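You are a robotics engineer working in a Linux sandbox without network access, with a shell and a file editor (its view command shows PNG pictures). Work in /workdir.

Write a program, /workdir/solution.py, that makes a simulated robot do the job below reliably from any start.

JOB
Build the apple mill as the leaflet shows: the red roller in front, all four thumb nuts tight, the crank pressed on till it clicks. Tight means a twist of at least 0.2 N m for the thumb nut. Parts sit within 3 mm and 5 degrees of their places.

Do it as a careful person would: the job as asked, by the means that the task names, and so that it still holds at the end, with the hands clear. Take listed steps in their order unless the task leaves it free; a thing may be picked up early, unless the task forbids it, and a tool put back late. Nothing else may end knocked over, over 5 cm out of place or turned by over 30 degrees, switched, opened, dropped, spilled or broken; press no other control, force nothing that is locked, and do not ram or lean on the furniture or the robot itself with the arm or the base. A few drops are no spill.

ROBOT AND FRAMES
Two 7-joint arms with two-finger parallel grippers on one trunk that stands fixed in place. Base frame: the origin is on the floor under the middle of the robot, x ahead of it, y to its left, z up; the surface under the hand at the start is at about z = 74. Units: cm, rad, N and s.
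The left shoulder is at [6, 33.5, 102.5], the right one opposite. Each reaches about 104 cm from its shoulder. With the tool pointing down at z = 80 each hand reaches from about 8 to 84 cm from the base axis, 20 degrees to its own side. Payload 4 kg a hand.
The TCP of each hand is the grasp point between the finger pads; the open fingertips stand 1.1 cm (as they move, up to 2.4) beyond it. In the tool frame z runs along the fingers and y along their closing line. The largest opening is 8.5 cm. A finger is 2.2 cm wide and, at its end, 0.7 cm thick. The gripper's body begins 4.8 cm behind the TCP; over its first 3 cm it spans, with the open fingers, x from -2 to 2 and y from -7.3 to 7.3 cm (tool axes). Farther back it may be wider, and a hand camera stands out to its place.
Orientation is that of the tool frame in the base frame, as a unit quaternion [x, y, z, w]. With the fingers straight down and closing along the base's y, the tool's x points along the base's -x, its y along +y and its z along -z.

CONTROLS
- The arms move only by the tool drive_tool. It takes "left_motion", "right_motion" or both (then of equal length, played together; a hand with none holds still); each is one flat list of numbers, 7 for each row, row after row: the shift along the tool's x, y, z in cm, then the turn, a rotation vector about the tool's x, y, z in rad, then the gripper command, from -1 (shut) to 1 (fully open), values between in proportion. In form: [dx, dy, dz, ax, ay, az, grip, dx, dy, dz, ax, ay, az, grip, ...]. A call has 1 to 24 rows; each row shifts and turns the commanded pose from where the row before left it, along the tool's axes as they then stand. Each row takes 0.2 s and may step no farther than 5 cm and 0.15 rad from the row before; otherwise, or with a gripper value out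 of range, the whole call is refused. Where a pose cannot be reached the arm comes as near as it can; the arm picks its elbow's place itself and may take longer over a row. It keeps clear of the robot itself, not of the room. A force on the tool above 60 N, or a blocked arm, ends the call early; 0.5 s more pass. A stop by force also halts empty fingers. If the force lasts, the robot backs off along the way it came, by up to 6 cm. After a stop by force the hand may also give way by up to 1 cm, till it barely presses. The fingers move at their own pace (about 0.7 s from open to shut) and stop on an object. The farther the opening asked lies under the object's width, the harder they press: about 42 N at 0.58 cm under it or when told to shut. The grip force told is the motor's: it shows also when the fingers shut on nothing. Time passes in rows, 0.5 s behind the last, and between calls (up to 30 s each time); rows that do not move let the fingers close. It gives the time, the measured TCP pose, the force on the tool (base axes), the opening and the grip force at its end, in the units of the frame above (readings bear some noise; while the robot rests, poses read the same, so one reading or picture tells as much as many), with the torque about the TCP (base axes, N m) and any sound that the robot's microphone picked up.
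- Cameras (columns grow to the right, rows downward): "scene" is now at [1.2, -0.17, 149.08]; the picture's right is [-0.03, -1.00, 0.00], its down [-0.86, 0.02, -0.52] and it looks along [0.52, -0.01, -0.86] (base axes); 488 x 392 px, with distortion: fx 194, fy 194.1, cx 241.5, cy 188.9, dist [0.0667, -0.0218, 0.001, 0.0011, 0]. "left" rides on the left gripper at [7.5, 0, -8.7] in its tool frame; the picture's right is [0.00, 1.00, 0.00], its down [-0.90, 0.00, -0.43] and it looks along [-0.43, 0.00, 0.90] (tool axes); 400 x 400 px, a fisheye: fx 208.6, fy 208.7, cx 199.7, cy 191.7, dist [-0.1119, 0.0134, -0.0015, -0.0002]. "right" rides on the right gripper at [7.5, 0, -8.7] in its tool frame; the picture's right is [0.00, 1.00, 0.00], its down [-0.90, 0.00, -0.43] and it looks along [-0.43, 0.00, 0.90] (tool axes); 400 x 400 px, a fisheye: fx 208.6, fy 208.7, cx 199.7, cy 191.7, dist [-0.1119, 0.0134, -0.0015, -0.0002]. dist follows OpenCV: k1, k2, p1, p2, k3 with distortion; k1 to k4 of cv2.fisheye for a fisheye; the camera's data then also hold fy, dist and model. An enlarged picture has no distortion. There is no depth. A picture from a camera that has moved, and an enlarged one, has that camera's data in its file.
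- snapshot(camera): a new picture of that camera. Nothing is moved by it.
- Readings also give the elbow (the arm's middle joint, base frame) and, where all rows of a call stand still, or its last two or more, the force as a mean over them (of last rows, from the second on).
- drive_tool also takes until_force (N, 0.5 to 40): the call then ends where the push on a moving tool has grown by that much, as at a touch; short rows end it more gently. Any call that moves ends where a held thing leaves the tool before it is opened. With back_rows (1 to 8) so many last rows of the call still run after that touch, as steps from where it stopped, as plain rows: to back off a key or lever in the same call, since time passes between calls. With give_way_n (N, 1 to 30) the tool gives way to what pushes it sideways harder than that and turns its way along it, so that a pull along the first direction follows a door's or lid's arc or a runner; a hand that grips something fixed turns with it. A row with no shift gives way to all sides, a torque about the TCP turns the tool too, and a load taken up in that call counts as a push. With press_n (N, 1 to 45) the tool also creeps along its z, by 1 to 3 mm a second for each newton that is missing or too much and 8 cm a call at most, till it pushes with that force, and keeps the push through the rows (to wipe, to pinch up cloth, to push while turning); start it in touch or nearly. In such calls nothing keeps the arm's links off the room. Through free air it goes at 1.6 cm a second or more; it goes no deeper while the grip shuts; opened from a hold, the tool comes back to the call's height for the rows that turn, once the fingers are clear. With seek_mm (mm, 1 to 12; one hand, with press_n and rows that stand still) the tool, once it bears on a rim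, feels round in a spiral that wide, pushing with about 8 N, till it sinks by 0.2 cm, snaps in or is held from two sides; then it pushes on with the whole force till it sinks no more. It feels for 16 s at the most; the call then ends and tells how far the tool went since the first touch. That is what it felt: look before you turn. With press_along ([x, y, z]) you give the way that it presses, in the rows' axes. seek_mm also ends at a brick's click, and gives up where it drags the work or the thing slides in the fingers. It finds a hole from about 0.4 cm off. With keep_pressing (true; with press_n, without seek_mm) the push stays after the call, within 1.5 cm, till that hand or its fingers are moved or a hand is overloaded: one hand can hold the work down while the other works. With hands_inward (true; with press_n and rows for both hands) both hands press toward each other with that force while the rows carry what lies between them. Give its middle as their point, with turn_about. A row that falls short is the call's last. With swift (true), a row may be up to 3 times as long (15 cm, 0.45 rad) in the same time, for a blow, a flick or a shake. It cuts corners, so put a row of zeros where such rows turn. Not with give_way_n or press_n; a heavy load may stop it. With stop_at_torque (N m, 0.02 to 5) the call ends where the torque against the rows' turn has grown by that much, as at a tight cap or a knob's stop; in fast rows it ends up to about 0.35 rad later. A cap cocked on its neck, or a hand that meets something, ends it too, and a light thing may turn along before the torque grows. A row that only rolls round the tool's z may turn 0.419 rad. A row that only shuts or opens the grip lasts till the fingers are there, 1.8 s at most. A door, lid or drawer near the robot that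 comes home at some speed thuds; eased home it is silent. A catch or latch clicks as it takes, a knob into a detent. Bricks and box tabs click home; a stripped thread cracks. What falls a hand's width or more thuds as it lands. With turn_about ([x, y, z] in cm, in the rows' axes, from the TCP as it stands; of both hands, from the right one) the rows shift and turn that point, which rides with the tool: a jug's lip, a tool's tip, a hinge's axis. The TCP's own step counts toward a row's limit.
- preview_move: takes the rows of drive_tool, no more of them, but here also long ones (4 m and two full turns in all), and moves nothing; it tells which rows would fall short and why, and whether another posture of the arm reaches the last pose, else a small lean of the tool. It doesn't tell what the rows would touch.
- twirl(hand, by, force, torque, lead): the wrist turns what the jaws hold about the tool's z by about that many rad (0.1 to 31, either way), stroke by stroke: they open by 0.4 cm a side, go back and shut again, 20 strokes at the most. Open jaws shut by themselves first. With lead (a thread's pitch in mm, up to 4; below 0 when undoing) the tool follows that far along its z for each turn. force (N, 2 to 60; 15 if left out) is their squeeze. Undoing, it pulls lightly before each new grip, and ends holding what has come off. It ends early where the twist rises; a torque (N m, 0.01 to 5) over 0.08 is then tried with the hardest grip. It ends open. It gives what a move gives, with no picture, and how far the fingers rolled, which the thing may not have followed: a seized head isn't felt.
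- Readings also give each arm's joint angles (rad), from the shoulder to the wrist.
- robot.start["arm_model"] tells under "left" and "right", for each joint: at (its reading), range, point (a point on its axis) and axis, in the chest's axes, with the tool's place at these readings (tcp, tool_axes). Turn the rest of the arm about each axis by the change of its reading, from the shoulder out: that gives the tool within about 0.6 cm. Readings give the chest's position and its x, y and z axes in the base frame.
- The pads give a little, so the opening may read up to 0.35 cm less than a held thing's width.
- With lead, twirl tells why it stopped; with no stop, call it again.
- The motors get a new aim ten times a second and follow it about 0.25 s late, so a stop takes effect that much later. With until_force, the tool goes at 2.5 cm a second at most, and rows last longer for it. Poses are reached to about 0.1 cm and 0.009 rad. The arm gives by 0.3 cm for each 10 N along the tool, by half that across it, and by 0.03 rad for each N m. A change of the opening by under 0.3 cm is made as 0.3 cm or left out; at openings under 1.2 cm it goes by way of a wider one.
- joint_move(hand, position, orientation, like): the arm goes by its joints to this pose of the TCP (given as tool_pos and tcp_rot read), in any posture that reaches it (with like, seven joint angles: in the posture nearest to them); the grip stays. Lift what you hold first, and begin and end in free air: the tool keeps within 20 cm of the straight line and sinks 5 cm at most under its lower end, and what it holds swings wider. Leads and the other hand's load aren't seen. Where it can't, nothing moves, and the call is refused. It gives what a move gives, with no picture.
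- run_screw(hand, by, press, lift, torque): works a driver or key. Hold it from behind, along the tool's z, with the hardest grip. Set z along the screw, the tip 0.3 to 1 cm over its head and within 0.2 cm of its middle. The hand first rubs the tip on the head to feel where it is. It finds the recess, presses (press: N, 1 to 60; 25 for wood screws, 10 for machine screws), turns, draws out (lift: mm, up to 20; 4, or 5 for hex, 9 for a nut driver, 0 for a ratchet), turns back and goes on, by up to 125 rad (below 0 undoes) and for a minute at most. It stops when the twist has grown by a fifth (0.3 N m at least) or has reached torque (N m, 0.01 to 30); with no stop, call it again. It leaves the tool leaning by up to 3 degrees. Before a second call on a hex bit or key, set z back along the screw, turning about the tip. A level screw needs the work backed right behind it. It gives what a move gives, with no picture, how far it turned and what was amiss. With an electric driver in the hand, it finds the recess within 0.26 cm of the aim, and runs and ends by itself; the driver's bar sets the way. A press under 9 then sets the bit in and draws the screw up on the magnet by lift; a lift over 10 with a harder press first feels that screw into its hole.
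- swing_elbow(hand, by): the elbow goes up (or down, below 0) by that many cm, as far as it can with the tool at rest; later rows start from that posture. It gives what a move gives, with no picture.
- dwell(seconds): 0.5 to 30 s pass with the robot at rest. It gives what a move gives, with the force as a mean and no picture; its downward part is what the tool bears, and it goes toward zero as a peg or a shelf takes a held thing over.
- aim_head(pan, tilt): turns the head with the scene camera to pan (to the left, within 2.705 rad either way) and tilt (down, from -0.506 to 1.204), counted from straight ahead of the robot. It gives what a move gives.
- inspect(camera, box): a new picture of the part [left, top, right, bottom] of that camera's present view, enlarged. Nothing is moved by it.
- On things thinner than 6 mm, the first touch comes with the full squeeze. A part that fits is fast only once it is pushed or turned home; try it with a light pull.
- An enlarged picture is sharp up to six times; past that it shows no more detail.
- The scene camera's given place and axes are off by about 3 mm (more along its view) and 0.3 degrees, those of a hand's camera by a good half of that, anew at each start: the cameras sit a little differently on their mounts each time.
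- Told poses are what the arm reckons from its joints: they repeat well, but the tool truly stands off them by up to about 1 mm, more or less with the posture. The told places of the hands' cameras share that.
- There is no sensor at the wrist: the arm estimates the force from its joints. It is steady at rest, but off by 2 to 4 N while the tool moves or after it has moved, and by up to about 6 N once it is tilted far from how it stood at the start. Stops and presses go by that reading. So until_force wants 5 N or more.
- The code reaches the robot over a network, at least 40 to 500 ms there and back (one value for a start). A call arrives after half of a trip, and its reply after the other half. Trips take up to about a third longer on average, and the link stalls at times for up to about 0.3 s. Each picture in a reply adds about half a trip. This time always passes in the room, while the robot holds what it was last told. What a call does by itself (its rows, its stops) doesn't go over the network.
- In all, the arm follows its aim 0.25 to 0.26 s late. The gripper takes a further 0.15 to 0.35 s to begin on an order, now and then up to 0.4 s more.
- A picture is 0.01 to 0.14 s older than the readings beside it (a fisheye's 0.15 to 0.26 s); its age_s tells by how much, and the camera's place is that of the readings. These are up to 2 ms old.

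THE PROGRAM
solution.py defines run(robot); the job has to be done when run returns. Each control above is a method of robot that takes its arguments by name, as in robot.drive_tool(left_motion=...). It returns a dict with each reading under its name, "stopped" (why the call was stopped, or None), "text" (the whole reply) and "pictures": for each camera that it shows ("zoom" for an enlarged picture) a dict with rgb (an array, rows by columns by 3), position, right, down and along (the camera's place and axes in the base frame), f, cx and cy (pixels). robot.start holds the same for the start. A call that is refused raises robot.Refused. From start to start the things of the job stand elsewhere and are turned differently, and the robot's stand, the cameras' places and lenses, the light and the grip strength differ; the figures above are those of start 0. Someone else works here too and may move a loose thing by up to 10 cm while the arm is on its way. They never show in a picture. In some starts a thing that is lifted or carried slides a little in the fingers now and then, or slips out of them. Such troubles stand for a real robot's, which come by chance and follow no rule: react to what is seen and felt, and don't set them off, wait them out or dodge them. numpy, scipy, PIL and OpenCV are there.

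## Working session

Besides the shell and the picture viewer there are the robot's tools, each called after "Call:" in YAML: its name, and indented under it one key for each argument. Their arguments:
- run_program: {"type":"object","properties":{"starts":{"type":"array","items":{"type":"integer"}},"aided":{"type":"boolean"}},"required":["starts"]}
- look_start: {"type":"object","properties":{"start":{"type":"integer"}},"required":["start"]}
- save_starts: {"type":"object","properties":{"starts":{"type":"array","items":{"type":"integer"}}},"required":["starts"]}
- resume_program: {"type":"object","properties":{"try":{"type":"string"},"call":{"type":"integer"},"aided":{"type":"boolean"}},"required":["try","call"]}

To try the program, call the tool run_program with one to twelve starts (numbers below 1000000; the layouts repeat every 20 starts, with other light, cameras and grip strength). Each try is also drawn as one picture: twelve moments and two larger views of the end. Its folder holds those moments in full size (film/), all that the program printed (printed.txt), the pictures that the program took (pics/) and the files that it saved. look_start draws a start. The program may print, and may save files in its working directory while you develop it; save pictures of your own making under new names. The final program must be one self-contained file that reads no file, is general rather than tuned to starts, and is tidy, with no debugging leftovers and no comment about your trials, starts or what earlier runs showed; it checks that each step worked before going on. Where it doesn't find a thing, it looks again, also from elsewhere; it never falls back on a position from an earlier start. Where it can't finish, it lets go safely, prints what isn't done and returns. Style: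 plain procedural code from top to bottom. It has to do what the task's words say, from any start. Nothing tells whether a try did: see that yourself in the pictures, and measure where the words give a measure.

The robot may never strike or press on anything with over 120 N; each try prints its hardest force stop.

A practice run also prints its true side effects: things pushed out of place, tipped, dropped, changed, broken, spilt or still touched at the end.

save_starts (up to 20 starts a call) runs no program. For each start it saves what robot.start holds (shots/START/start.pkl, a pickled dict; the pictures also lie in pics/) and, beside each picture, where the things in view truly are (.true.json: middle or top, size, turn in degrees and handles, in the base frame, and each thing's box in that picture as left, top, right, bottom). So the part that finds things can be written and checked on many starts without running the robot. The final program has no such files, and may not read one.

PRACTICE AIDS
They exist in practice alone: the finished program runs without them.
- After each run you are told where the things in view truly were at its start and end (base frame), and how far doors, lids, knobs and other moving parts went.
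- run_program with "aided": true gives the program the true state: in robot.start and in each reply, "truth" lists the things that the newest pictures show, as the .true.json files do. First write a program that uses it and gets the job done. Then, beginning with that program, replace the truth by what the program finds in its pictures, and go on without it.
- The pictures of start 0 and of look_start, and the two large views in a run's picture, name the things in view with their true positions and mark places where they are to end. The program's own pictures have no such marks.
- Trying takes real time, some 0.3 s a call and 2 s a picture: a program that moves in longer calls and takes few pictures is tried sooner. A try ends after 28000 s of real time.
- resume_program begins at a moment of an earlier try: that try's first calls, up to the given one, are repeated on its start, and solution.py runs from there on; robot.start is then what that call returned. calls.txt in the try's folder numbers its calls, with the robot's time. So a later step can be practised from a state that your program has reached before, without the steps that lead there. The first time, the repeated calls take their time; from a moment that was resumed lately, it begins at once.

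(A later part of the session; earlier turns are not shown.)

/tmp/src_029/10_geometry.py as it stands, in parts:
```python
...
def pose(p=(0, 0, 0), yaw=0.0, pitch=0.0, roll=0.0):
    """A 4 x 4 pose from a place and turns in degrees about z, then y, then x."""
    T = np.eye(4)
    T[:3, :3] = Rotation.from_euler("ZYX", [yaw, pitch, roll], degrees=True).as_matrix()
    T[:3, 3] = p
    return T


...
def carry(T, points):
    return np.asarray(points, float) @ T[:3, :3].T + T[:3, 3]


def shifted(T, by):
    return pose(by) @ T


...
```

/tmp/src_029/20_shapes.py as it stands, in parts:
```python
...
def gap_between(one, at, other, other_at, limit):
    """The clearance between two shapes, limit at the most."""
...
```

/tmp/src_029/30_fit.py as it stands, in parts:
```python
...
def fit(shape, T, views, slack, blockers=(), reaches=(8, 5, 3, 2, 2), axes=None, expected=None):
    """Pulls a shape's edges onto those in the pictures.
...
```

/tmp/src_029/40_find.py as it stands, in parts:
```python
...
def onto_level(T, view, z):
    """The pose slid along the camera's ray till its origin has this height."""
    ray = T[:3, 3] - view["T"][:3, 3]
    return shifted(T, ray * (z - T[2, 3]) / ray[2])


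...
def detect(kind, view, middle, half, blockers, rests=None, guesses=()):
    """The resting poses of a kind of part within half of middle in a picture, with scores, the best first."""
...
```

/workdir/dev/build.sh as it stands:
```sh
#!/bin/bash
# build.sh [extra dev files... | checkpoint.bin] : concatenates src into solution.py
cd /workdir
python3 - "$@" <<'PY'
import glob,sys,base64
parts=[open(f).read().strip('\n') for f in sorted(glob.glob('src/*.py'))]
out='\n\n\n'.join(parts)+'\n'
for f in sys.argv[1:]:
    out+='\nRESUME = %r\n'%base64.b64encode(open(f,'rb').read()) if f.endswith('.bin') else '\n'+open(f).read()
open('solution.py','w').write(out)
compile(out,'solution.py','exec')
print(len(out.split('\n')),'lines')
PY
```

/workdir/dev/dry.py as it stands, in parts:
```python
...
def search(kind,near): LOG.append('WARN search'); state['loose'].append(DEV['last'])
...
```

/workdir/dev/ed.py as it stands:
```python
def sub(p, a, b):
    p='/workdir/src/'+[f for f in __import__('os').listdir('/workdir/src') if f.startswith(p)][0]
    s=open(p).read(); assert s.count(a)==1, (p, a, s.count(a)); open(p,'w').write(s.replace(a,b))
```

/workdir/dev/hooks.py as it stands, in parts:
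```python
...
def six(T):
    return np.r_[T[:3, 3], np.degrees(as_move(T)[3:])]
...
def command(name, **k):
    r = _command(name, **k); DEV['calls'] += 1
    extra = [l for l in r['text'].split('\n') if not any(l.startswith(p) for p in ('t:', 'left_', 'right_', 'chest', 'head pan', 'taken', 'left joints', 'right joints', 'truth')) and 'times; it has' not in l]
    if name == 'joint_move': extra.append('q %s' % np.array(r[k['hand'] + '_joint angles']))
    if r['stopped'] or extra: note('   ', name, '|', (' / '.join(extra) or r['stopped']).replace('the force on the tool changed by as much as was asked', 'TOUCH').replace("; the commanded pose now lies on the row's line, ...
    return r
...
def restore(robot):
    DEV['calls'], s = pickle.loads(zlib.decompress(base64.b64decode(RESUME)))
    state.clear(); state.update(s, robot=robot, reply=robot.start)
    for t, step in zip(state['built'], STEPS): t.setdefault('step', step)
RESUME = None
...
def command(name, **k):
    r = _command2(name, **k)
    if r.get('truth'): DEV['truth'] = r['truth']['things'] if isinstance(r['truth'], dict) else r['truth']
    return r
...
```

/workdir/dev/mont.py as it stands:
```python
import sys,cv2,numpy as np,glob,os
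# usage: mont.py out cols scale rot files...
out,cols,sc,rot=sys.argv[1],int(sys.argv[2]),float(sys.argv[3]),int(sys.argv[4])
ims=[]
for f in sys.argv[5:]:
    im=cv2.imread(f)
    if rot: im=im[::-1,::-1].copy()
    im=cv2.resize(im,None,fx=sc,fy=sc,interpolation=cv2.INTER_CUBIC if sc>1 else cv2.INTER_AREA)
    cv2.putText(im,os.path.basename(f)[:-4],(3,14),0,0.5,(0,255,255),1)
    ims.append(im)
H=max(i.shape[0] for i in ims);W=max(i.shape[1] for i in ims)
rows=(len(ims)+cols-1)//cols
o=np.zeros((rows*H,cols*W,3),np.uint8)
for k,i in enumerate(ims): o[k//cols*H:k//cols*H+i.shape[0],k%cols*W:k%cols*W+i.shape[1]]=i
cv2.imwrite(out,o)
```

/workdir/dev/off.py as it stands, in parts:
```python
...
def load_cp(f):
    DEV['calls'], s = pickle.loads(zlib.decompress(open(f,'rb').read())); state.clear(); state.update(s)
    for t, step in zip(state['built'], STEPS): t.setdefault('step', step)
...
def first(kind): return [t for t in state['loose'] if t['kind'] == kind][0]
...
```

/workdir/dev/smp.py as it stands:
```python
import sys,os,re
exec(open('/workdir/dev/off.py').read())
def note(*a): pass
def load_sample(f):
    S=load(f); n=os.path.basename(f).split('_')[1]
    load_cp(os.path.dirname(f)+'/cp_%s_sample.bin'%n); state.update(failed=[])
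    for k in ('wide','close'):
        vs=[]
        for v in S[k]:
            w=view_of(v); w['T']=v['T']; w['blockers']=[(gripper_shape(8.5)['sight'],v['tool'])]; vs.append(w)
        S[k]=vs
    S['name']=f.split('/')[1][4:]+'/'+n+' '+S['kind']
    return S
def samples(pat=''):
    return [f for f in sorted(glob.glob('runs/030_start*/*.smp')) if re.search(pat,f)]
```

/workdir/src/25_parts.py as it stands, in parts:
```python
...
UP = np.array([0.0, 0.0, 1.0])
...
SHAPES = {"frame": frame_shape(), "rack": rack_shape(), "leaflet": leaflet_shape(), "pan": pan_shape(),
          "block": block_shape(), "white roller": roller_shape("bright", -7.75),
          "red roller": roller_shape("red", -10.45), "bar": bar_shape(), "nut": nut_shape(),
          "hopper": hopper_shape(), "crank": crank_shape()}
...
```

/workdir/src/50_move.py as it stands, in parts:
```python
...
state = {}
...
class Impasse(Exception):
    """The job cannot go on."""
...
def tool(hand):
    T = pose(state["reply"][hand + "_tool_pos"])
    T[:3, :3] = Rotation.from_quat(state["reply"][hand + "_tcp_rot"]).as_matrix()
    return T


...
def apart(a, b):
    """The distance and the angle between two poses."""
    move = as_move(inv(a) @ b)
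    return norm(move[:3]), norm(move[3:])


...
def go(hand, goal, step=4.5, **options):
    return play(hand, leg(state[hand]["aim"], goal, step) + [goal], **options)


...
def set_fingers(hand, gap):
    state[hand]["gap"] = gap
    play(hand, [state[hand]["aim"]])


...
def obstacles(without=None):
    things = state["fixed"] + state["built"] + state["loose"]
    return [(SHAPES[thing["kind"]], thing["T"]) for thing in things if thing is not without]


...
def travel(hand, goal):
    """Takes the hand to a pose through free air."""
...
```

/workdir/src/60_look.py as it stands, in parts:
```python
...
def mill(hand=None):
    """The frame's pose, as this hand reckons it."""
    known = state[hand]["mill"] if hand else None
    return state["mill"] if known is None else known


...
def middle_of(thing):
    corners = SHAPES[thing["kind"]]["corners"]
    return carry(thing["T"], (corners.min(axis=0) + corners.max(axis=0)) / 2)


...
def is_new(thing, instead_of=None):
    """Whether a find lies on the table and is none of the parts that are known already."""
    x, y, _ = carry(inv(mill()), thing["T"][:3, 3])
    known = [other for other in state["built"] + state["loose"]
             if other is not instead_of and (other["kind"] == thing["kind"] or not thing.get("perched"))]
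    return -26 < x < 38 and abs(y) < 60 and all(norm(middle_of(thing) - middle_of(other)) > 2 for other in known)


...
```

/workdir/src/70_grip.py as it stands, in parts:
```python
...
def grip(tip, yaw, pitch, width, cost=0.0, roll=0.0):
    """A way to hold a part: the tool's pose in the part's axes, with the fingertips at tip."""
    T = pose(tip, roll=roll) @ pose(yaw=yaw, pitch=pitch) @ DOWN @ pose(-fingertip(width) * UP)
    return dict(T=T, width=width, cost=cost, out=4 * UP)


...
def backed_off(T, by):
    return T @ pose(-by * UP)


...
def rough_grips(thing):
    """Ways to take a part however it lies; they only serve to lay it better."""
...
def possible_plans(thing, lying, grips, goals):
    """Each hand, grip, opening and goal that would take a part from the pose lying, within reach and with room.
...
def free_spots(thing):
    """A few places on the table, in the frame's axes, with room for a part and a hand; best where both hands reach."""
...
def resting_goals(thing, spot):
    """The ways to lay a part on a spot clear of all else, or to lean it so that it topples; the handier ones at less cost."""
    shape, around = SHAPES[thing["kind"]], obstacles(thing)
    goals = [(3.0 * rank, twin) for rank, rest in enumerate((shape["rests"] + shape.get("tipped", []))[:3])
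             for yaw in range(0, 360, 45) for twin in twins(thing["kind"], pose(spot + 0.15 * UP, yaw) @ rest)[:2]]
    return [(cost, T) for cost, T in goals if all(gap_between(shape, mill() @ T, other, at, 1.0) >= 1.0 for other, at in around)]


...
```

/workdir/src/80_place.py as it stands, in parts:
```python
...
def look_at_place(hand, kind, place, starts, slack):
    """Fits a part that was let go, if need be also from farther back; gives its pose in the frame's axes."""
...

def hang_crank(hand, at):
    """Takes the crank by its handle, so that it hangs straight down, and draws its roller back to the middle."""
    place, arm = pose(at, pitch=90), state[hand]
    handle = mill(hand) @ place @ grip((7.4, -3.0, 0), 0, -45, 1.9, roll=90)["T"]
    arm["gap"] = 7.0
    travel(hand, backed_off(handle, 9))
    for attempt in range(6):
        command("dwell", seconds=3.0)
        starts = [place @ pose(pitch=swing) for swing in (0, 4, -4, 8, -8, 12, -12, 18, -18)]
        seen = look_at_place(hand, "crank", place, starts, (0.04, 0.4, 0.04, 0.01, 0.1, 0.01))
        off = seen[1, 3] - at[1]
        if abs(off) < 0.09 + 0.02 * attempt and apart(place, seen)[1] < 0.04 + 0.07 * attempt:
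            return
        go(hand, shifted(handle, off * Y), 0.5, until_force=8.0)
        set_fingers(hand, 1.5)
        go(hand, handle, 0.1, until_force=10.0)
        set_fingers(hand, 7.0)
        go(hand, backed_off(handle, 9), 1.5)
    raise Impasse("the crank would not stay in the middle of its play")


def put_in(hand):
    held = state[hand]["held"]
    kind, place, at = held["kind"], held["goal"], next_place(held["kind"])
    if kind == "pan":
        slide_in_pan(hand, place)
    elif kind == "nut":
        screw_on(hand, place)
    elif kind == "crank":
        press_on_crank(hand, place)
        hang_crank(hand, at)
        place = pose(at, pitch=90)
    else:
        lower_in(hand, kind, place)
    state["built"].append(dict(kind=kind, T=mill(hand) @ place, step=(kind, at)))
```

```bash
cd /workdir; cat > /tmp/d.py <<'E'
exec(open('/workdir/dev/off.py').read())
def note(*a): pass
rng=np.random.default_rng(1)
for kind,rests in (('bar',[pose((0,.5,1.1),roll=90),pose((0,0,2.03),pitch=7.9,roll=180)]),('block',SHAPES['block']['rests'][1:3]*2),('pan',SHAPES['pan']['tipped'][2:]*3)):
  for rest in rests:
    load_cp('runs/029_start45/cp_093_ready.bin'); state.update(failed=[]); t=first(kind); sh=SHAPES[kind]
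    for _ in range(200):
        T=pose(np.r_[t['T'][:2,3]+rng.normal(0,3,2),state['table']],rng.uniform(0,360))@rest
        if all(gap_between(sh,T,o,a,1)>=1 for o,a in obstacles(t)): break
    t['T']=T; R=rough_grips(t)
    print(kind,six(T),'gap %.1f'%min(gap_between(sh,T,o,a,9) for o,a in obstacles(t)),len(R),'low %.2f'%(carry(T,sh['corners'])[:,2].min()-state['table']))
    print('   ',sorted(set((round(g['width'],1),int(np.round(np.degrees(np.arccos(-g['T'][2,2]))))) for g in R if g['cost']<2.5)))
    sp=free_spots(t); G=resting_goals(t,sp[0]); print('   ',len(sp),len(G),sorted(set(c for c,_ in G)), [(c,len(list(possible_plans(t,T,R,[g for g in G if g[0]==c][:8])))) for c in sorted(set(c for c,_ in G))])
E
python3 /tmp/d.py
```

```text
bar [ 62.26 -28.21  75.22  83.23  40.5   40.5 ] gap 4.5 60 low 0.00
    [(1.0, 90)]Traceback (most recent call last):
  File "/tmp/d.py", line 13, in <module>
    sp=free_spots(t); G=resting_goals(t,sp[0]); print('   ',len(sp),len(G),sorted(set(c for c,_ in G)), [(c,len(list(possible_plans(t,T,R,[g for g in G if g[0]==c][:8])))) for c in sorted(set(c for c,_ in G))])
                                        ~~^^^
IndexError: list index out of range
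```

```bash
cd /workdir; python3 - <<'E'
import sys; sys.path.insert(0,'/workdir/dev')
from ed import sub
sub('70','if room > 1 else []','if room > 1 - radius / 2 else []')
E
python3 /tmp/d.py
```

```text
bar [ 62.26 -28.21  75.22  83.23  40.5   40.5 ] gap 4.5 60 low 0.00
    [(1.0, 90)]
    2 48 [0.0, 3.0, 6.0] [(0.0, 0), (3.0, 2), (6.0, 7)]
bar [ 57.7  -28.27  76.15  41.1  167.33  -2.84] gap 1.4 72 low -0.05
    [(2.2, 122), (2.2, 132), (2.2, 142), (2.2, 148), (2.2, 152), (2.2, 158), (2.2, 162), (2.2, 168), (2.2, 172), (2.2, 178)]
    2 48 [0.0, 3.0, 6.0] [(0.0, 0), (3.0, 0), (6.0, 0)]
block [  29.4    30.47   74.92   18.48 -117.65 -117.65] gap 9.0 238 low 0.02
    [(2.4, 40), (2.4, 50), (2.4, 60), (2.4, 70), (2.4, 80), (2.4, 90), (2.4, 100), (2.4, 110), (2.4, 120), (2.4, 130), (2.4, 140), (np.float64(2.5), 70), (np.float64(2.5), 80), (np.float64(2.5), 90), (np.float64(2.5), 100), (np.float64(2.5), 110), (2.6, 90), (np.float64(2.9), 87), (np.float64(2.9), 89), (np.float64(2.9), 90), (np.float64(2.9), 91), (np.float64(2.9), 93), (np.float64(3.0), 86), (np.float64(3.0), 88), (np.float64(3.0), 90), (np.float64(3.0), 92), (np.float64(3.0), 94), (np.float64(3.1), 71), (np.float64(3.1), 80), (np.float64(3.1), 90), (np.float64(3.1), 100), (np.float64(3.1), 109), (np.float64(3.2), 72), (np.float64(3.2), 81), (np.float64(3.2), 90), (np.float64(3.2), 99), (np.float64(3.2), 108), (np.float64(3.4), 81), (np.float64(3.4), 85), (np.float64(3.4), 90), (np.float64(3.4), 95), (np.float64(3.4), 99), (np.float64(3.5), 74), (np.float64(3.5), 75), (np.float64(3.5), 80), (np.float64(3.5), 82), (np.float64(3.5), 83), (np.float64(3.5), 85), (np.float64(3.5), 90), (np.float64(3.5), 95), (np.float64(3.5), 97), (np.float64(3.5), 98), (np.float64(3.5), 100), (np.float64(3.5), 105), (np.float64(3.5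), 106)]
    4 48 [0.0, 3.0, 6.0] [(0.0, 20), (3.0, 510), (6.0, 14)]
block [  32.76   30.36   75.32  119.99   14.45 -119.99] gap 9.0 234 low 0.01
    [(1.6, 40), (1.6, 50), (1.6, 60), (1.6, 70), (1.6, 80), (1.6, 90), (1.6, 100), (1.6, 110), (1.6, 120), (1.6, 130), (1.6, 140), (np.float64(1.7), 70), (np.float64(1.7), 80), (np.float64(1.7), 90), (np.float64(1.7), 100), (np.float64(1.7), 110), (np.float64(2.2), 71), (np.float64(2.2), 80), (np.float64(2.2), 90), (np.float64(2.2), 100), (np.float64(2.2), 109), (np.float64(2.5), 72), (np.float64(2.5), 81), (np.float64(2.5), 90), (np.float64(2.5), 99), (np.float64(2.5), 108), (2.6, 90), (np.float64(2.7), 88), (np.float64(2.7), 89), (np.float64(2.7), 90), (np.float64(2.7), 91), (np.float64(2.7), 92), (np.float64(2.8), 74), (np.float64(2.8), 82), (np.float64(2.8), 90), (np.float64(2.8), 98), (np.float64(2.8), 106), (np.float64(2.9), 76), (np.float64(2.9), 83), (np.float64(2.9), 85), (np.float64(2.9), 88), (np.float64(2.9), 90), (np.float64(2.9), 92), (np.float64(2.9), 95), (np.float64(2.9), 97), (np.float64(2.9), 104), (np.float64(3.0), 79), (np.float64(3.0), 81), (np.float64(3.0), 84), (np.float64(3.0), 86), (np.float64(3.0), 90), (np.float64(3.0), 94), (np.float64(3.0), 96), (np.float64(3.0), 99), (np.float64(3.0), 101)]
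    4 48 [0.0, 3.0, 6.0] [(0.0, 0), (3.0, 0), (6.0, 544)]
block [27.18 29.05 74.92 59.14 83.14 83.14] gap 9.0 239 low 0.02
    [(2.4, 40), (2.4, 50), (2.4, 60), (2.4, 70), (2.4, 80), (2.4, 90), (2.4, 100), (2.4, 110), (2.4, 120), (2.4, 130), (2.4, 140), (2.6, 90), (np.float64(2.8), 70), (np.float64(2.8), 80), (np.float64(2.8), 90), (np.float64(2.8), 100), (np.float64(2.8), 110), (np.float64(3.2), 84), (np.float64(3.2), 87), (np.float64(3.2), 90), (np.float64(3.2), 93), (np.float64(3.2), 96), (np.float64(3.3), 73), (np.float64(3.3), 81), (np.float64(3.3), 83), (np.float64(3.3), 86), (np.float64(3.3), 90), (np.float64(3.3), 94), (np.float64(3.3), 97), (np.float64(3.3), 99), (np.float64(3.3), 107), (np.float64(3.4), 73), (np.float64(3.4), 81), (np.float64(3.4), 90), (np.float64(3.4), 99), (np.float64(3.4), 107), (np.float64(3.5), 77), (np.float64(3.5), 78), (np.float64(3.5), 83), (np.float64(3.5), 84), (np.float64(3.5), 90), (np.float64(3.5), 96), (np.float64(3.5), 97), (np.float64(3.5), 102), (np.float64(3.5), 103)]
    4 48 [0.0, 3.0, 6.0] [(0.0, 41), (3.0, 696), (6.0, 28)]
block [  33.48   29.34   75.32 -107.36   33.73  107.36] gap 8.7 235 low 0.01
    [(1.6, 40), (1.6, 50), (1.6, 60), (1.6, 70), (1.6, 80), (1.6, 90), (1.6, 100), (1.6, 110), (1.6, 120), (1.6, 130), (1.6, 140), (np.float64(1.8), 70), (np.float64(1.8), 80), (np.float64(1.8), 90), (np.float64(1.8), 100), (np.float64(1.8), 110), (np.float64(2.2), 71), (np.float64(2.2), 80), (np.float64(2.2), 90), (np.float64(2.2), 100), (np.float64(2.2), 109), (np.float64(2.5), 72), (np.float64(2.5), 81), (np.float64(2.5), 90), (np.float64(2.5), 99), (np.float64(2.5), 108), (2.6, 90), (np.float64(2.7), 88), (np.float64(2.7), 89), (np.float64(2.7), 90), (np.float64(2.7), 91), (np.float64(2.7), 92), (np.float64(2.8), 74), (np.float64(2.8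), 82), (np.float64(2.8), 90), (np.float64(2.8), 98), (np.float64(2.8), 106), (np.float64(2.9), 76), (np.float64(2.9), 83), (np.float64(2.9), 85), (np.float64(2.9), 87), (np.float64(2.9), 90), (np.float64(2.9), 93), (np.float64(2.9), 95), (np.float64(2.9), 97), (np.float64(2.9), 104), (np.float64(3.0), 79), (np.float64(3.0), 82), (np.float64(3.0), 84), (np.float64(3.0), 86), (np.float64(3.0), 90), (np.float64(3.0), 94), (np.float64(3.0), 96), (np.float64(3.0), 98), (np.float64(3.0), 101)]
    4 48 [0.0, 3.0, 6.0] [(0.0, 0), (3.0, 0), (6.0, 675)]
pan [  47.74   34.05   79.06  127.42 -127.13   -0.  ] gap 8.2 16 low 0.00
    [(2.2, 130), (2.2, 140), (2.2, 150), (2.2, 160), (2.2, 170), (2.2, 180)]
    4 24 [0.0, 3.0, 6.0] [(0.0, 0), (3.0, 30), (6.0, 0)]
pan [ 49.26  38.7   79.06 179.67 -10.89  -0.  ] gap 7.6 16 low 0.00/tmp/d.py:12: RuntimeWarning: invalid value encountered in arccos
  print('   ',sorted(set((round(g['width'],1),int(np.round(np.degrees(np.arccos(-g['T'][2,2]))))) for g in R if g['cost']<2.5)))
Traceback (most recent call last):
  File "/tmp/d.py", line 12, in <module>
    print('   ',sorted(set((round(g['width'],1),int(np.round(np.degrees(np.arccos(-g['T'][2,2]))))) for g in R if g['cost']<2.5)))
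                       ~~~^^^^^^^^^^^^^^^^^^^^^^^^^^^^^^^^^^^^^^^^^^^^^^^^^^^^^^^^^^^^^^^^^^^^^^^^^^^^^^^^^^^^^^^^^^^^^^^^^^^^^^
  File "/tmp/d.py", line 12, in <genexpr>
    print('   ',sorted(set((round(g['width'],1),int(np.round(np.degrees(np.arccos(-g['T'][2,2]))))) for g in R if g['cost']<2.5)))
                                                ~~~^^^^^^^^^^^^^^^^^^^^^^^^^^^^^^^^^^^^^^^^^^^^^^^
ValueError: cannot convert float NaN to integer
```

```bash
cd /workdir; python3 - <<'E'
import sys; sys.path.insert(0,'/workdir/dev')
from ed import sub
sub('70','''    upright = thing["T"][2, 2]
    wishes = (lambda T: any(possible_plans(thing, T, grips, goals)),
              lambda T: apart(T, thing["T"])[1] > 1.2 if upright > 0.9 or thing["kind"] == "crank" else T[2, 2] > upright + 0.25)
''','''    wishes = (lambda T: any(possible_plans(thing, T, grips, goals)),
              lambda T: T[2, 2] > thing["T"][2, 2] + 0.25 and thing["kind"] != "crank",
              lambda T: apart(T, thing["T"])[1] > 1.2)
''')
sub('70','''so that it can be taken to its place from there; or else just to turn it."""''','''from which it can go to its place; or else more upright; or else just turned."""''')
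sub('70','''((-9.3, 0, 3.9), UP, 1.4)],''','''((-9.3, 0, 3.9), UP, 1.4), ((6.37, 0, 4.0), X, 0.25)],''')
E
export OMP_NUM_THREADS=1 OPENBLAS_NUM_THREADS=1; (timeout 560 python3 -u dev/chain.py runs/029_start45/cp_093_ready.bin 1 pan block nut > /tmp/c1.txt 2>&1 & for s in 1 2 3; do timeout 560 python3 -u dev/chain.py runs/029_start37/cp_253_redroller.bin $s bar; done > /tmp/c2.txt 2>&1; wait); cat /tmp/c1.txt /tmp/c2.txt | cut -c1-170
```

```text
pan [ 0. 90.  0.] | left w2.2 ->0, PLACE 2s
pan [ 0. 90.  0.] | left w2.2 ->0, PLACE 2s
pan [90.  0.  0.] | left w0.2 ->0, PLACE 2s
pan [90.  0.  0.] | left w0.2 ->0, PLACE 2s
pan [180.   0.   0.] | left w2.2 ->90, left w2.2 ->0, PLACE 5s
pan [180.   0.   0.] | NONE 2s
block [90.  0.  0.] | left w2.4 ->90, left w2.4 ->0, PLACE 42s
block [90.  0.  0.] | left w2.4 ->0, PLACE 15s
block [ 0. 90.  0.] | right w1.6 ->0, PLACE 13s
block [ 0. 90.  0.] | left w1.6 ->0, PLACE 15s
block [180.   0.   0.] | left w1.6 ->90, left w1.6 ->0, PLACE 33s
block [180.   0.   0.] | left w1.6 ->90, left w1.6 ->0, PLACE 31s
nut [90.  0.  0.] | right w2.6 ->0, PLACE 9s
nut [90.  0.  0.] | right w2.6 ->0, PLACE 10s
nut [180.   0.   0.] | right w2.6 ->90, left w2.6 ->0, PLACE 22s
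nut [180.   0.   0.] | right w2.6 ->90, right w1.7 ->90, right w2.6 ->0, PLACE 33s
bar [90.  0.  0.] | left w1.0 ->50, PLACE 9s
bar [90.  0.  0.] | left w1.0 ->50, PLACE 19s
bar [179.57   0.   -12.4 ] | NONE 12s
bar [179.57   0.   -12.4 ] | NONE 14s
bar [90.  0.  0.] | left w1.0 ->70, PLACE 29s
bar [90.  0.  0.] | left w1.0 ->50, PLACE 10s
bar [179.57   0.   -12.4 ] | right w2.2 ->70, PLACE 13s
bar [179.57   0.   -12.4 ] | left w2.2 ->70, PLACE 16s
bar [90.  0.  0.] | left w1.0 ->70, PLACE 40s
bar [90.  0.  0.] | right w1.0 ->70, PLACE 26s
bar [179.57   0.   -12.4 ] | NONE 18s
bar [179.57   0.   -12.4 ] | left w2.2 ->70, PLACE 21s
```

```bash
cd /workdir; python3 - <<'E'
import sys; sys.path.insert(0,'/workdir/dev')
from ed import sub
sub('70','''enumerate((shape["rests"] + shape.get("tipped", []))[:3])''','''enumerate(shape["rests"] + shape.get("tipped", []))''')
sub('25','''pose((0, 0.5, 1.1), roll=90)]''','''pose((0, 0.5, 1.1), roll=90),
              pose((0, 0, 2.08), pitch=8.4, roll=180)]''')
E
cat > /tmp/g.py <<'E'
exec(open('/workdir/dev/smp.py').read())
for f in samples(sys.argv[1]):
    S=load_sample(f); kind=S['kind']
    if not S['truth'] or S['truth'][0]['centre'][2]<70: continue
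    tr=S['truth'][0]; c=np.array(tr['centre'])
    v=S['wide'][0]; spot=np.r_[S['spot'][:2],state['table']]
    F=[(s,T) for s,T in detect(kind,v,spot,(18,18),obstacles()) if s>0.3 and is_new(dict(kind=kind,T=T))]
    print(S['name'],'z %.1f'%(c[2]-74),tr['tilt'],'|',' '.join('%.2f/d%.1f/t%.0f'%(s,norm(middle_of(dict(kind=kind,T=T))-c),np.degrees(np.arccos(np.clip(T[2,2],-1,1)))) for s,T in F[:3]),flush=True)
E
export OMP_NUM_THREADS=1 OPENBLAS_NUM_THREADS=1; (timeout 570 python3 -u /tmp/g.py 'start[0-3]/|start10' > /tmp/h1.txt 2>&1 &  timeout 570 python3 -u /tmp/g.py 'start[4-9]/|start11' > /tmp/h2.txt 2>&1; wait); cat /tmp/h1.txt /tmp/h2.txt | cut -c6-
```

```text
0/214 block z 1.3 0 | 0.82/d12.9/t90 0.66/d0.2/t90 0.64/d12.7/t180
0/294 block z 0.8 90 | 0.82/d32.6/t180 0.76/d32.7/t0 0.71/d32.5/t90
0/361 white roller z 3.1 90 | 
0/443 red roller z 11.5 90 | 
1/238 block z 0.8 90 | 0.76/d0.2/t90 0.44/d0.9/t180 0.40/d1.1/t90
1/315 block z 1.3 0 | 0.81/d0.2/t90 0.78/d0.2/t0 0.74/d0.2/t180
1/403 block z 12.3 0 | 0.75/d13.6/t180 0.75/d13.7/t0 0.68/d13.8/t90
1/475 white roller z 12.5 100 | 
1/544 red roller z 3.7 86 | 
10/382 bar z 1.0 0 | 
10/449 nut z 1.2 90 | 
10/657 crank z 1.1 90 | 0.81/d0.0/t177 0.33/d2.6/t90 0.33/d5.0/t177
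10/728 hopper z 5.4 175 | 
2/372 bar z 1.4 23 | 0.54/d0.4/t0
2/443 nut z 1.2 90 | 0.46/d0.2/t90
2/512 nut z 0.8 0 | 0.49/d0.1/t0 0.46/d13.2/t0 0.39/d13.4/t180
2/593 nut z 0.8 180 | 0.49/d0.2/t0 0.44/d0.1/t180 0.32/d0.7/t90
2/688 crank z 1.2 98 | 0.65/d0.2/t3 0.38/d2.5/t90
2/755 hopper z 4.8 180 | 
3/213 block z 1.2 90 | 0.74/d0.2/t180 0.65/d0.1/t90
3/285 block z 0.8 90 | 0.70/d15.7/t90 0.63/d15.6/t180 0.59/d0.1/t90
3/366 white roller z 2.3 90 | 0.66/d0.1/t0
3/438 red roller z 12.6 86 | 
11/364 bar z 1.4 169 | 
11/477 crank z 1.4 135 | 
11/552 hopper z 4.8 180 | 
4/229 block z 2.0 90 | 
4/299 block z 3.0 122 | 
4/375 block z 1.2 70 | 0.53/d0.5/t90 0.48/d0.4/t90 0.37/d0.5/t180
4/451 white roller z 5.7 122 | 
4/535 red roller z 2.3 90 | 0.81/d0.2/t0 0.64/d2.8/t0
5/424 bar z 1.0 0 | 
5/546 nut z 0.8 0 | 
5/669 crank z 1.1 90 | 0.75/d30.9/t177
5/739 hopper z 4.8 0 | 0.35/d21.0/t0
6/218 block z 1.3 180 | 
6/316 block z 2.0 90 | 
6/384 block z 1.3 180 | 0.66/d0.1/t180 0.50/d0.3/t90 0.32/d0.5/t0
6/451 white roller z 3.1 90 | 
6/523 red roller z 11.5 90 | 
7/376 bar z 1.0 0 | 0.92/d0.1/t0
7/453 nut z 0.8 180 | 0.59/d0.0/t180 0.55/d0.1/t0
7/525 nut z 0.8 0 | 0.46/d27.3/t0 0.44/d27.4/t180 0.31/d27.7/t90
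7/633 crank z 1.1 90 | 0.66/d0.2/t3 0.33/d2.7/t90
7/704 hopper z 4.8 180 | 
8/205 block z 1.3 0 | 0.83/d0.1/t180 0.80/d0.1/t90 0.77/d0.1/t0
8/299 block z 2.0 90 | 0.75/d16.0/t0 0.64/d16.0/t180 0.50/d16.5/t90
8/376 block z 1.2 90 | 0.72/d10.8/t0 0.69/d0.2/t180 0.68/d0.1/t90
8/458 white roller z 12.7 82 | 
8/537 red roller z 11.5 90 | 
9/204 block z 0.8 90 | 0.58/d0.1/t90 0.39/d0.5/t90 0.39/d0.7/t180
9/283 block z 1.7 52 | 0.84/d19.7/t90 0.54/d19.3/t0 0.52/d0.5/t90
9/358 block z 0.8 90 | 0.77/d0.1/t90 0.75/d9.3/t90 0.50/d9.8/t180
9/449 white roller z 11.5 90 | 
9/530 red roller z 4.7 69 | 
```

```bash
cd /workdir; ls; ls runs/029_start44/*redroller*.jpg; python3 dev/mont.py /tmp/m.jpg 3 0.7 0 runs/029_start44/*redroller*.jpg runs/029_start44/*heldcrank*.jpg; grep -B2 -A12 "plan red roller" runs/029_start44/log.txt | cut -c1-170 | head -30
```

```text
dev
pics
runs
shots
solution.py
src
start0
runs/029_start44/236_lookredroller.jpg
runs/029_start44/248_heldredroller.jpg
runs/029_start44/255_placedredroller.jpg
[232|382] placed white roller [0.64 0.6  0.54 0.4 ] [-0.11 -0.01 -0.09] [-0.1  -0.02  0.26] TRUE [ 0.14 -0.13  0.13] yaw 0.0 tilt 90
[232|382] CHECKPOINT white roller
[232|382] plan red roller left  [   0.      0.      1.16  127.28 -127.28   -0.  ] 6.9 -3.1
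[236|388] look red roller [0.56 0.46] [-0.04 -0.01 -0.   -0.02 -0.    0.95]
[240|396] gripped 4.61 4.5 [ 0.03 -0.01 -0.03 -0.24 -0.1   0.33]
[243|399]    wide 0.6 0.72 [-0.01  0.06  0.37 -0.93 -1.01  1.17]
[245|404]     joint_move | q [ 1.4   0.43  0.25  2.04  1.12  0.69 -0.52]
[248|406]    wide 0.74 0.73 [ 0.01 -0.02 -0.12  0.23 -0.74  1.01]
[248|406]    frame [ 0.01 -0.03  0.  ]
[248|406] held 0.74 [-0.01 -0.01 -0.    0.03  0.04  0.9 ] TRUE [-0.02 -0.04 -0.  ] yaw 0.0 tilt 90
[248|406] off [-0.03  0.07  0.01 -0.12 -0.02 -0.92]
[250|411]     drive_tool | stopped in row 12 (left hand): TOUCH
[250|411] down [ 0.12 -0.04 -0.02 -0.09  0.05 -0.23] [-0.5 -2.3 -5.5]
[255|416]    frame [ 0.03 -0.02  0.  ]
[255|416] placed red roller [0.75 0.75 0.76 0.5 ] [ 0.03 -0.03  0.18] [ 0.28 -0.   -0.24] TRUE [ 0.09 -0.14 -0.13] yaw 0.0 tilt 90
```

View /tmp/m.jpg

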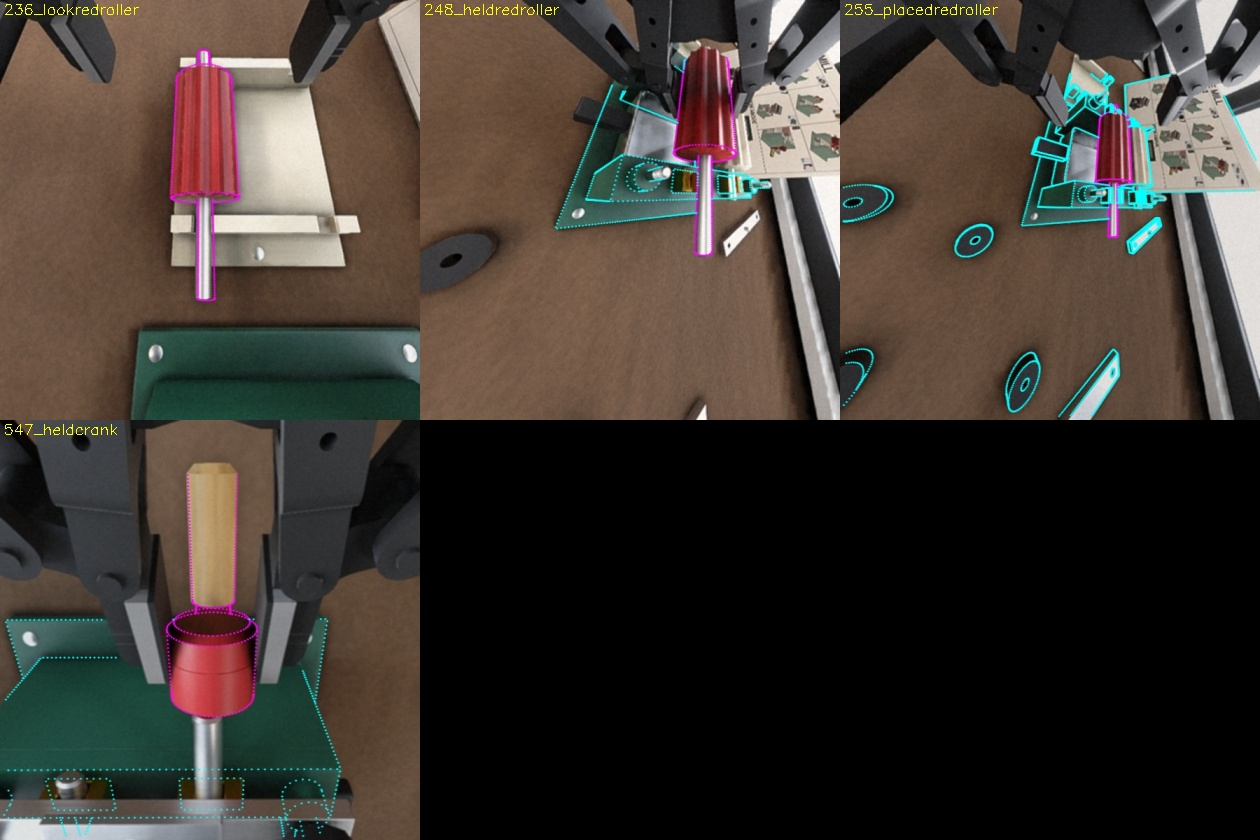

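```bash
cd /workdir; python3 - <<'E'
import sys; sys.path.insert(0,'/workdir/dev')
from ed import sub
sub('50','''        if held["perched"]:
            state["loose"].append(dict(kind=held["kind"], T=shifted(mill() @ held["lay"], -0.15 * UP), perched=True))
        else:
            state["lost"] = dict(kind=held["kind"], T=tool(hand) @ held["T"])
''','''        state["lost"] = dict(kind=held["kind"], T=tool(hand) @ held["T"], askew=True)
''')
sub('60','''def search(kind, near):
''','''def search(kind, near, askew=False):
''')
sub('60','''    if len(state["failed"]) > 1:
''','''    if askew or len(state["failed"]) > 1:
''')
sub('90','search(lost["kind"], middle_of(lost))','search(lost["kind"], middle_of(lost), lost.get("askew"))')
sub('90','dict(thing, T=mill() @ pose(spot))','dict(thing, T=mill() @ pose(spot), askew=True)')
sub('70','''            T, score, _ = fit(shape, onto_level(T, view, was[2, 3]), [view], (0.3, 0.3, 0.03, 0.003, 0.003, 0.02), others)
            found.append((score - 0.1, T))
''','''            T, edges, count = fit(shape, onto_level(T, view, was[2, 3]), [view], (0.3, 0.3, 0.03, 0.003, 0.003, 0.02), others)
            found.append((edges, T) if count > 30 else (0.4, was))
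''')
sub('80','''    state["lost"] = dict(kind=kind, T=mill() @ place)
    raise''','''    state["lost"] = dict(kind=kind, T=mill() @ place, askew=True)
    raise''')
sub('80','''dict(kind="crank", T=mill() @ place)''','''dict(kind="crank", T=mill() @ place, askew=True)''')
E
sed -i 's/perched/askew/g' src/* dev/cover.py dev/dry.py; grep -n "askew" src/* | cut -c1-190; cat >> dev/hooks.py <<'E'
_restore = restore
def restore(robot):
    _restore(robot)
    for t in state['loose']: t.setdefault('askew', t.get('perched'))
E
sed -i "s/^    for t, step in zip(state\['built'\], STEPS): t.setdefault('step', step)$/&\n    for t in state['loose']: t.setdefault('askew', t.get('perched'))/" dev/off.py; grep -E "MISHAP|CHECK" runs/029_start45/log.txt | head -12 | cut -c1-120;  grep -E "MISHAP|CHECK" runs/029_start37/log.txt | sed -n 14,20p | cut -c1-120; sed -n 237,241p runs/029_start45/calls.txt | cut -c1-200
```

```text
src/45_cloud.py:1:# ---------------------------------------------------------------- finding parts that lie askew
src/50_move.py:98:        state["lost"] = dict(kind=held["kind"], T=tool(hand) @ held["T"], askew=True)
src/60_look.py:155:             if other is not instead_of and (other["kind"] == thing["kind"] or not thing.get("askew"))]
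src/60_look.py:185:    state["loose"] += [dict(kind="red roller", T=red[1], askew=True),
src/60_look.py:186:                       dict(kind="white roller", T=T @ pose((-slot, 0, 3.1)), askew=True)]
src/60_look.py:239:    """Looks round a spot from several sides for a part that may lie askew or on other things."""
src/60_look.py:244:        thing = dict(kind=kind, T=T, askew=True)
src/60_look.py:249:def search(kind, near, askew=False):
src/60_look.py:254:    if askew or len(state["failed"]) > 1:
src/70_grip.py:181:    if thing.get("askew"):
src/70_grip.py:234:    arm["held"] = dict(plan, kind=kind, T=taken, taken=taken, lay=lay, askew=thing.get("askew"), failures=0)
src/70_grip.py:258:    askew = held["askew"] and goal is held["lay"]
src/70_grip.py:259:    state["loose"].append(dict(kind=held["kind"], T=shifted(mill() @ goal, -0.15 * UP), askew=askew))
src/80_place.py:103:    state["lost"] = dict(kind=kind, T=mill() @ place, askew=True)
src/80_place.py:115:        state["loose"].append(dict(kind=kind, T=mill() @ seen, askew=True))
src/80_place.py:207:            state["lost"] = dict(kind="crank", T=mill() @ place, askew=True)
src/90_job.py:63:    state["loose"].append(dict(pan, askew=True))
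src/90_job.py:76:        state["lost"] = dict(thing, T=mill() @ pose(spot), askew=True)
src/90_job.py:100:        search(lost["kind"], middle_of(lost), lost.get("askew"))
src/90_job.py:106:    things = [thing for thing in things if thing.get("askew")] or things
[93|172] CHECKPOINT ready
[127|236] CHECKPOINT pan
[151|277] CHECKPOINT block
[176|324] CHECKPOINT block
[205|377] CHECKPOINT block
[239|454] MISHAP the block slipped out of the fingers
[245|463] MISHAP there is no way to grip the block
[249|476] MISHAP there is no way to grip the block
[253|508] MISHAP there is no way to grip the block
[257|542] MISHAP there is no way to grip the block
[261|576] MISHAP there is no way to grip the block
[265|610] MISHAP there is no way to grip the block
[464|1507] CHECKPOINT nut
[493|1571] CHECKPOINT hopper
[525|1634] MISHAP the crank slipped out of the fingers
[550|1676] MISHAP the crank is not where it was
[582|1728] MISHAP the crank is not where it was
[616|1784] MISHAP the crank is not where it was
[655|1838] MISHAP the crank is not where it was
237 447.5 s inspect
238 451.6 s drive_tool
239 453.5 s drive_tool
240 455.4 s drive_tool
241 458.7 s drive_tool
```

```bash
cd /workdir; python3 - <<'E'
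import sys; sys.path.insert(0,'/workdir/dev')
from ed import sub
s=open('/workdir/src/80_place.py').read()
a=s.index('def hang_crank'); b=s.index('def put_in')
s=s[:a]+'''def hang_crank(hand, at):
    """Takes the crank by its handle, so that it hangs straight down, and draws its roller back to the middle."""
    place = pose(at, pitch=90)
    handle = mill(hand) @ place @ grip((7.4, -3.0, 0), 0, -45, 1.9, roll=90)["T"]
    starts = [place @ pose(pitch=swing) for swing in (0, 4, -4, 8, -8, 12, -12, 18, -18)]
    state[hand]["gap"] = 7.0
    for attempt in range(6):
        try:
            travel(hand, backed_off(handle, 9))
            command("dwell", seconds=3.0)
            seen = look_at_place(hand, "crank", place, starts, (0.04, 0.4, 0.04, 0.01, 0.1, 0.01))
        except Mishap:
            continue
        off = seen[1, 3] - at[1]
        if abs(off) < 0.09 + 0.02 * attempt and apart(place, seen)[1] < 0.04 + 0.07 * attempt:
            return
        go(hand, shifted(handle, off * Y), 0.5, until_force=8.0)
        set_fingers(hand, 1.5)
        go(hand, handle, 0.1, until_force=10.0)
        set_fingers(hand, 7.0)
        go(hand, backed_off(handle, 9), 1.5)
    raise Impasse("the crank has clicked, but is not seen hanging in the middle of its play")


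'''+s[b:]
open('/workdir/src/80_place.py','w').write(s)
E
dev/build.sh dev/hooks.py runs/029_start45/cp_205_block.bin
```

```text
2026 lines
```

Call:
resume_program:
  try: "029_start45"
  call: 205
  aided: true

```text
start 45: the program ran to its end; ended at 2062 s after 510 calls; force stops 0; side effects: none; picture: runs/031_start45/film.png
truly, at the start (base frame, cm): pulp pan middle [49.3, 36.9, 76.5], turned -158.0 degrees; bearing block middle [30.7, 29.9, 75.3], turned 22.0 degrees; bearing block middle [33.0, 9.9, 75.3], turned -86.0 degrees; bearing block middle [60.4, -2.0, 75.3], turned -149.0 degrees; bearing block middle [59.7, -20.0, 75.3], turned 67.0 degrees; drive roller middle [44.1, 9.2, 77.1], turned -180.0 degrees; idle roller middle [51.9, 10.5, 77.1], turned 0.0 degrees; clamp bar middle [32.9, -4.9, 75.0], turned -15.0 degrees; clamp bar middle [61.7, -31.0, 75.0], turned 78.0 degrees; apple hopper middle [60.7, -49.5, 78.8], turned -5.0 degrees; thumb nut middle [30.8, -25.3, 74.8], turned 53.0 degrees; thumb nut middle [37.1, -38.7, 74.8], turned -93.0 degrees; thumb nut middle [47.8, -32.2, 74.8], turned -72.0 degrees; thumb nut middle [45.1, -39.1, 74.8], turned -83.0 degrees; mill crank middle [37.2, -57.0, 75.1], turned -161.0 degrees; mill leaflet middle [75.5, 10.4, 87.3], turned -87.0 degrees
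truly, at the end (base frame, cm): pulp pan middle [46.8, -11.9, 77.3], turned -90.0 degrees; bearing block middle [51.6, -18.3, 85.0], turned -90.0 degrees; bearing block middle [51.6, -5.6, 85.0], turned -90.0 degrees; bearing block middle [46.5, -18.4, 85.0], turned 90.0 degrees; bearing block middle [46.5, -5.6, 85.0], turned 90.0 degrees; drive roller middle [46.4, -13.3, 85.6], turned 0.0 degrees; idle roller middle [51.6, -12.0, 85.6], turned 0.0 degrees; clamp bar middle [49.0, -18.4, 87.4], turned -90.0 degrees; clamp bar middle [49.0, -5.6, 87.4], turned 90.0 degrees; apple hopper middle [49.0, -11.9, 92.1], turned -91.0 degrees; thumb nut middle [42.8, -5.6, 88.2], turned -60.0 degrees; thumb nut middle [55.2, -18.4, 88.2], turned 149.0 degrees; thumb nut middle [42.8, -18.4, 88.2], turned -163.0 degrees; thumb nut middle [55.2, -5.6, 88.2], turned -2.0 degrees; mill crank middle [46.4, -24.1, 82.2], turned -180.0 degrees
```

```bash
cd /workdir; grep -E "MISHAP|CHECK|hunt|plan |gripped|FINAL" runs/031_start45/log.txt | head -32 | cut -c1-200; cp solution.py /tmp/last.py; dev/build.sh dev/hooks.py runs/029_start37/cp_493_hopper.bin
```

```text
[205|377] plan block left aside [   0.     -0.31    3.04 -122.05  122.05   10.68] 4.8 -1.1
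[214|411] MISHAP the block is not where it was
[219|418] plan block left aside [  -0.      0.      3.04   77.05 -162.68    0.  ] 5.236131727865004 -1.4
[226|448] gripped 2.88 2.8361317278650047 [ 0.01 -0.05 -0.02  0.11 -0.12 -0.25]
[232|461] plan block left  [ -0.62   0.     4.11   0.   165.     0.  ] 4.0 -2.1
[240|476] gripped 1.6 1.6 [ 0.02  0.01 -0.   -0.04  0.12  0.05]
[263|510] CHECKPOINT block
[263|510] plan white roller left  [   0.      0.      1.16  127.28 -127.28   -0.  ] 6.1 -3.1
[271|526] gripped 4.56 4.5 [-0.02 -0.06 -0.04  0.08 -0.07  0.02]
[285|546] CHECKPOINT white roller
[285|546] plan red roller left  [   0.      0.      1.16  127.28 -127.28   -0.  ] 6.9 -3.1
[292|559] gripped 4.59 4.5 [-0.    0.04 -0.02 -0.24 -0.08 -0.05]
[307|580] CHECKPOINT red roller
[307|580] plan bar right  [   0.      0.      3.52  127.28 -127.28   -0.  ] 3.2 -3.4
[319|606] gripped 0.81 0.8 [0.01 0.04 0.04 0.27 0.22 0.13]
[334|628] CHECKPOINT bar
[334|628] plan bar right  [  0.     0.     3.52 127.28 127.28   0.  ] 3.2 -3.6
[342|644] gripped 0.81 0.8 [-0.01 -0.    0.03 -0.11  0.02  0.02]
[358|668] CHECKPOINT bar
[358|668] plan nut right  [  0.    0.    2.9 180.   -0.    0. ] 5.05 -3.7
[367|690] gripped 2.69 2.65 [ 0.02 -0.02  0.07 -0.11 -0.23 -0.22]
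[395|911] CHECKPOINT nut
[395|911] plan nut right  [   0.      0.      2.9    90.   -155.88   -0.  ] 5.05 -3.8
[403|930] gripped 2.69 2.65 [ 0.02  0.04  0.02  0.1   0.06 -0.25]
[435|1162] CHECKPOINT nut
[435|1162] plan nut left  [  0.    0.    2.9   0.  180.    0. ] 5.05 -2.4
[452|1200] gripped 2.69 2.65 [-0.01  0.04 -0.02  0.   -0.34  0.35]
[482|1428] CHECKPOINT nut
[482|1428] plan nut right  [  0.    0.    2.9   0.  180.    0. ] 5.05 -1.6
[496|1459] gripped 2.69 2.65 [-0.01  0.02  0.04 -0.23 -0.11  0.12]
[526|1685] CHECKPOINT nut
[526|1685] plan hopper right  [   0.      0.     10.    127.28 -127.28   -0.  ] 4.0 -4.1
2026 lines
```

Call:
resume_program:
  try: "029_start37"
  call: 493
  aided: true

```text
start 37: the program ran to its end; ended at 2013 s after 225 calls; force stops 0; side effects: none; picture: runs/032_start37/film.png
truly, at the start (base frame, cm): pulp pan middle [46.3, 46.2, 76.5], turned -125.0 degrees; bearing block middle [37.3, 27.4, 75.3], turned -28.0 degrees; bearing block middle [34.4, 0.9, 75.3], turned 8.0 degrees; bearing block middle [58.3, 18.3, 75.3], turned 20.0 degrees; bearing block middle [33.8, 11.0, 75.3], turned 138.0 degrees; drive roller middle [44.1, 24.1, 77.1], turned 180.0 degrees; idle roller middle [51.9, 25.5, 77.1], turned 0.0 degrees; clamp bar middle [59.0, -10.8, 75.0], turned -75.0 degrees; clamp bar middle [51.0, -20.1, 75.0], turned -78.0 degrees; apple hopper middle [55.0, -35.0, 78.8], turned 119.0 degrees; thumb nut middle [33.2, -4.4, 74.8], turned -101.0 degrees; thumb nut middle [28.0, -19.9, 74.8], turned -80.0 degrees; thumb nut middle [36.0, -10.4, 74.8], turned -105.0 degrees; thumb nut middle [38.1, -15.2, 74.8], turned -83.0 degrees; mill crank middle [35.4, -39.6, 75.1], turned 166.0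 degrees; mill leaflet middle [74.7, 19.5, 87.3], turned -97.0 degrees
truly, at the end (base frame, cm): pulp pan middle [46.8, 3.0, 77.3], turned -90.0 degrees; bearing block middle [46.4, 9.4, 85.0], turned -90.0 degrees; bearing block middle [46.4, -3.4, 85.0], turned 90.0 degrees; bearing block middle [51.6, 9.4, 85.0], turned 91.0 degrees; bearing block middle [51.6, -3.4, 85.0], turned 90.0 degrees; drive roller middle [46.5, 1.7, 85.6], turned 0.0 degrees; idle roller middle [51.6, 3.0, 85.6], turned 0.0 degrees; clamp bar middle [49.1, -3.5, 87.4], turned -90.0 degrees; clamp bar middle [49.0, 9.3, 87.4], turned -90.0 degrees; apple hopper middle [49.0, 3.0, 92.1], turned 89.0 degrees; thumb nut middle [55.2, 9.4, 88.2], turned 62.0 degrees; thumb nut middle [55.2, -3.4, 88.2], turned 168.0 degrees; thumb nut middle [42.8, -3.4, 88.2], turned 63.0 degrees; thumb nut middle [42.8, 9.4, 88.2], turned 159.0 degrees; mill crank middle [46.5, -9.1, 82.2], turned 0.0 degrees
```

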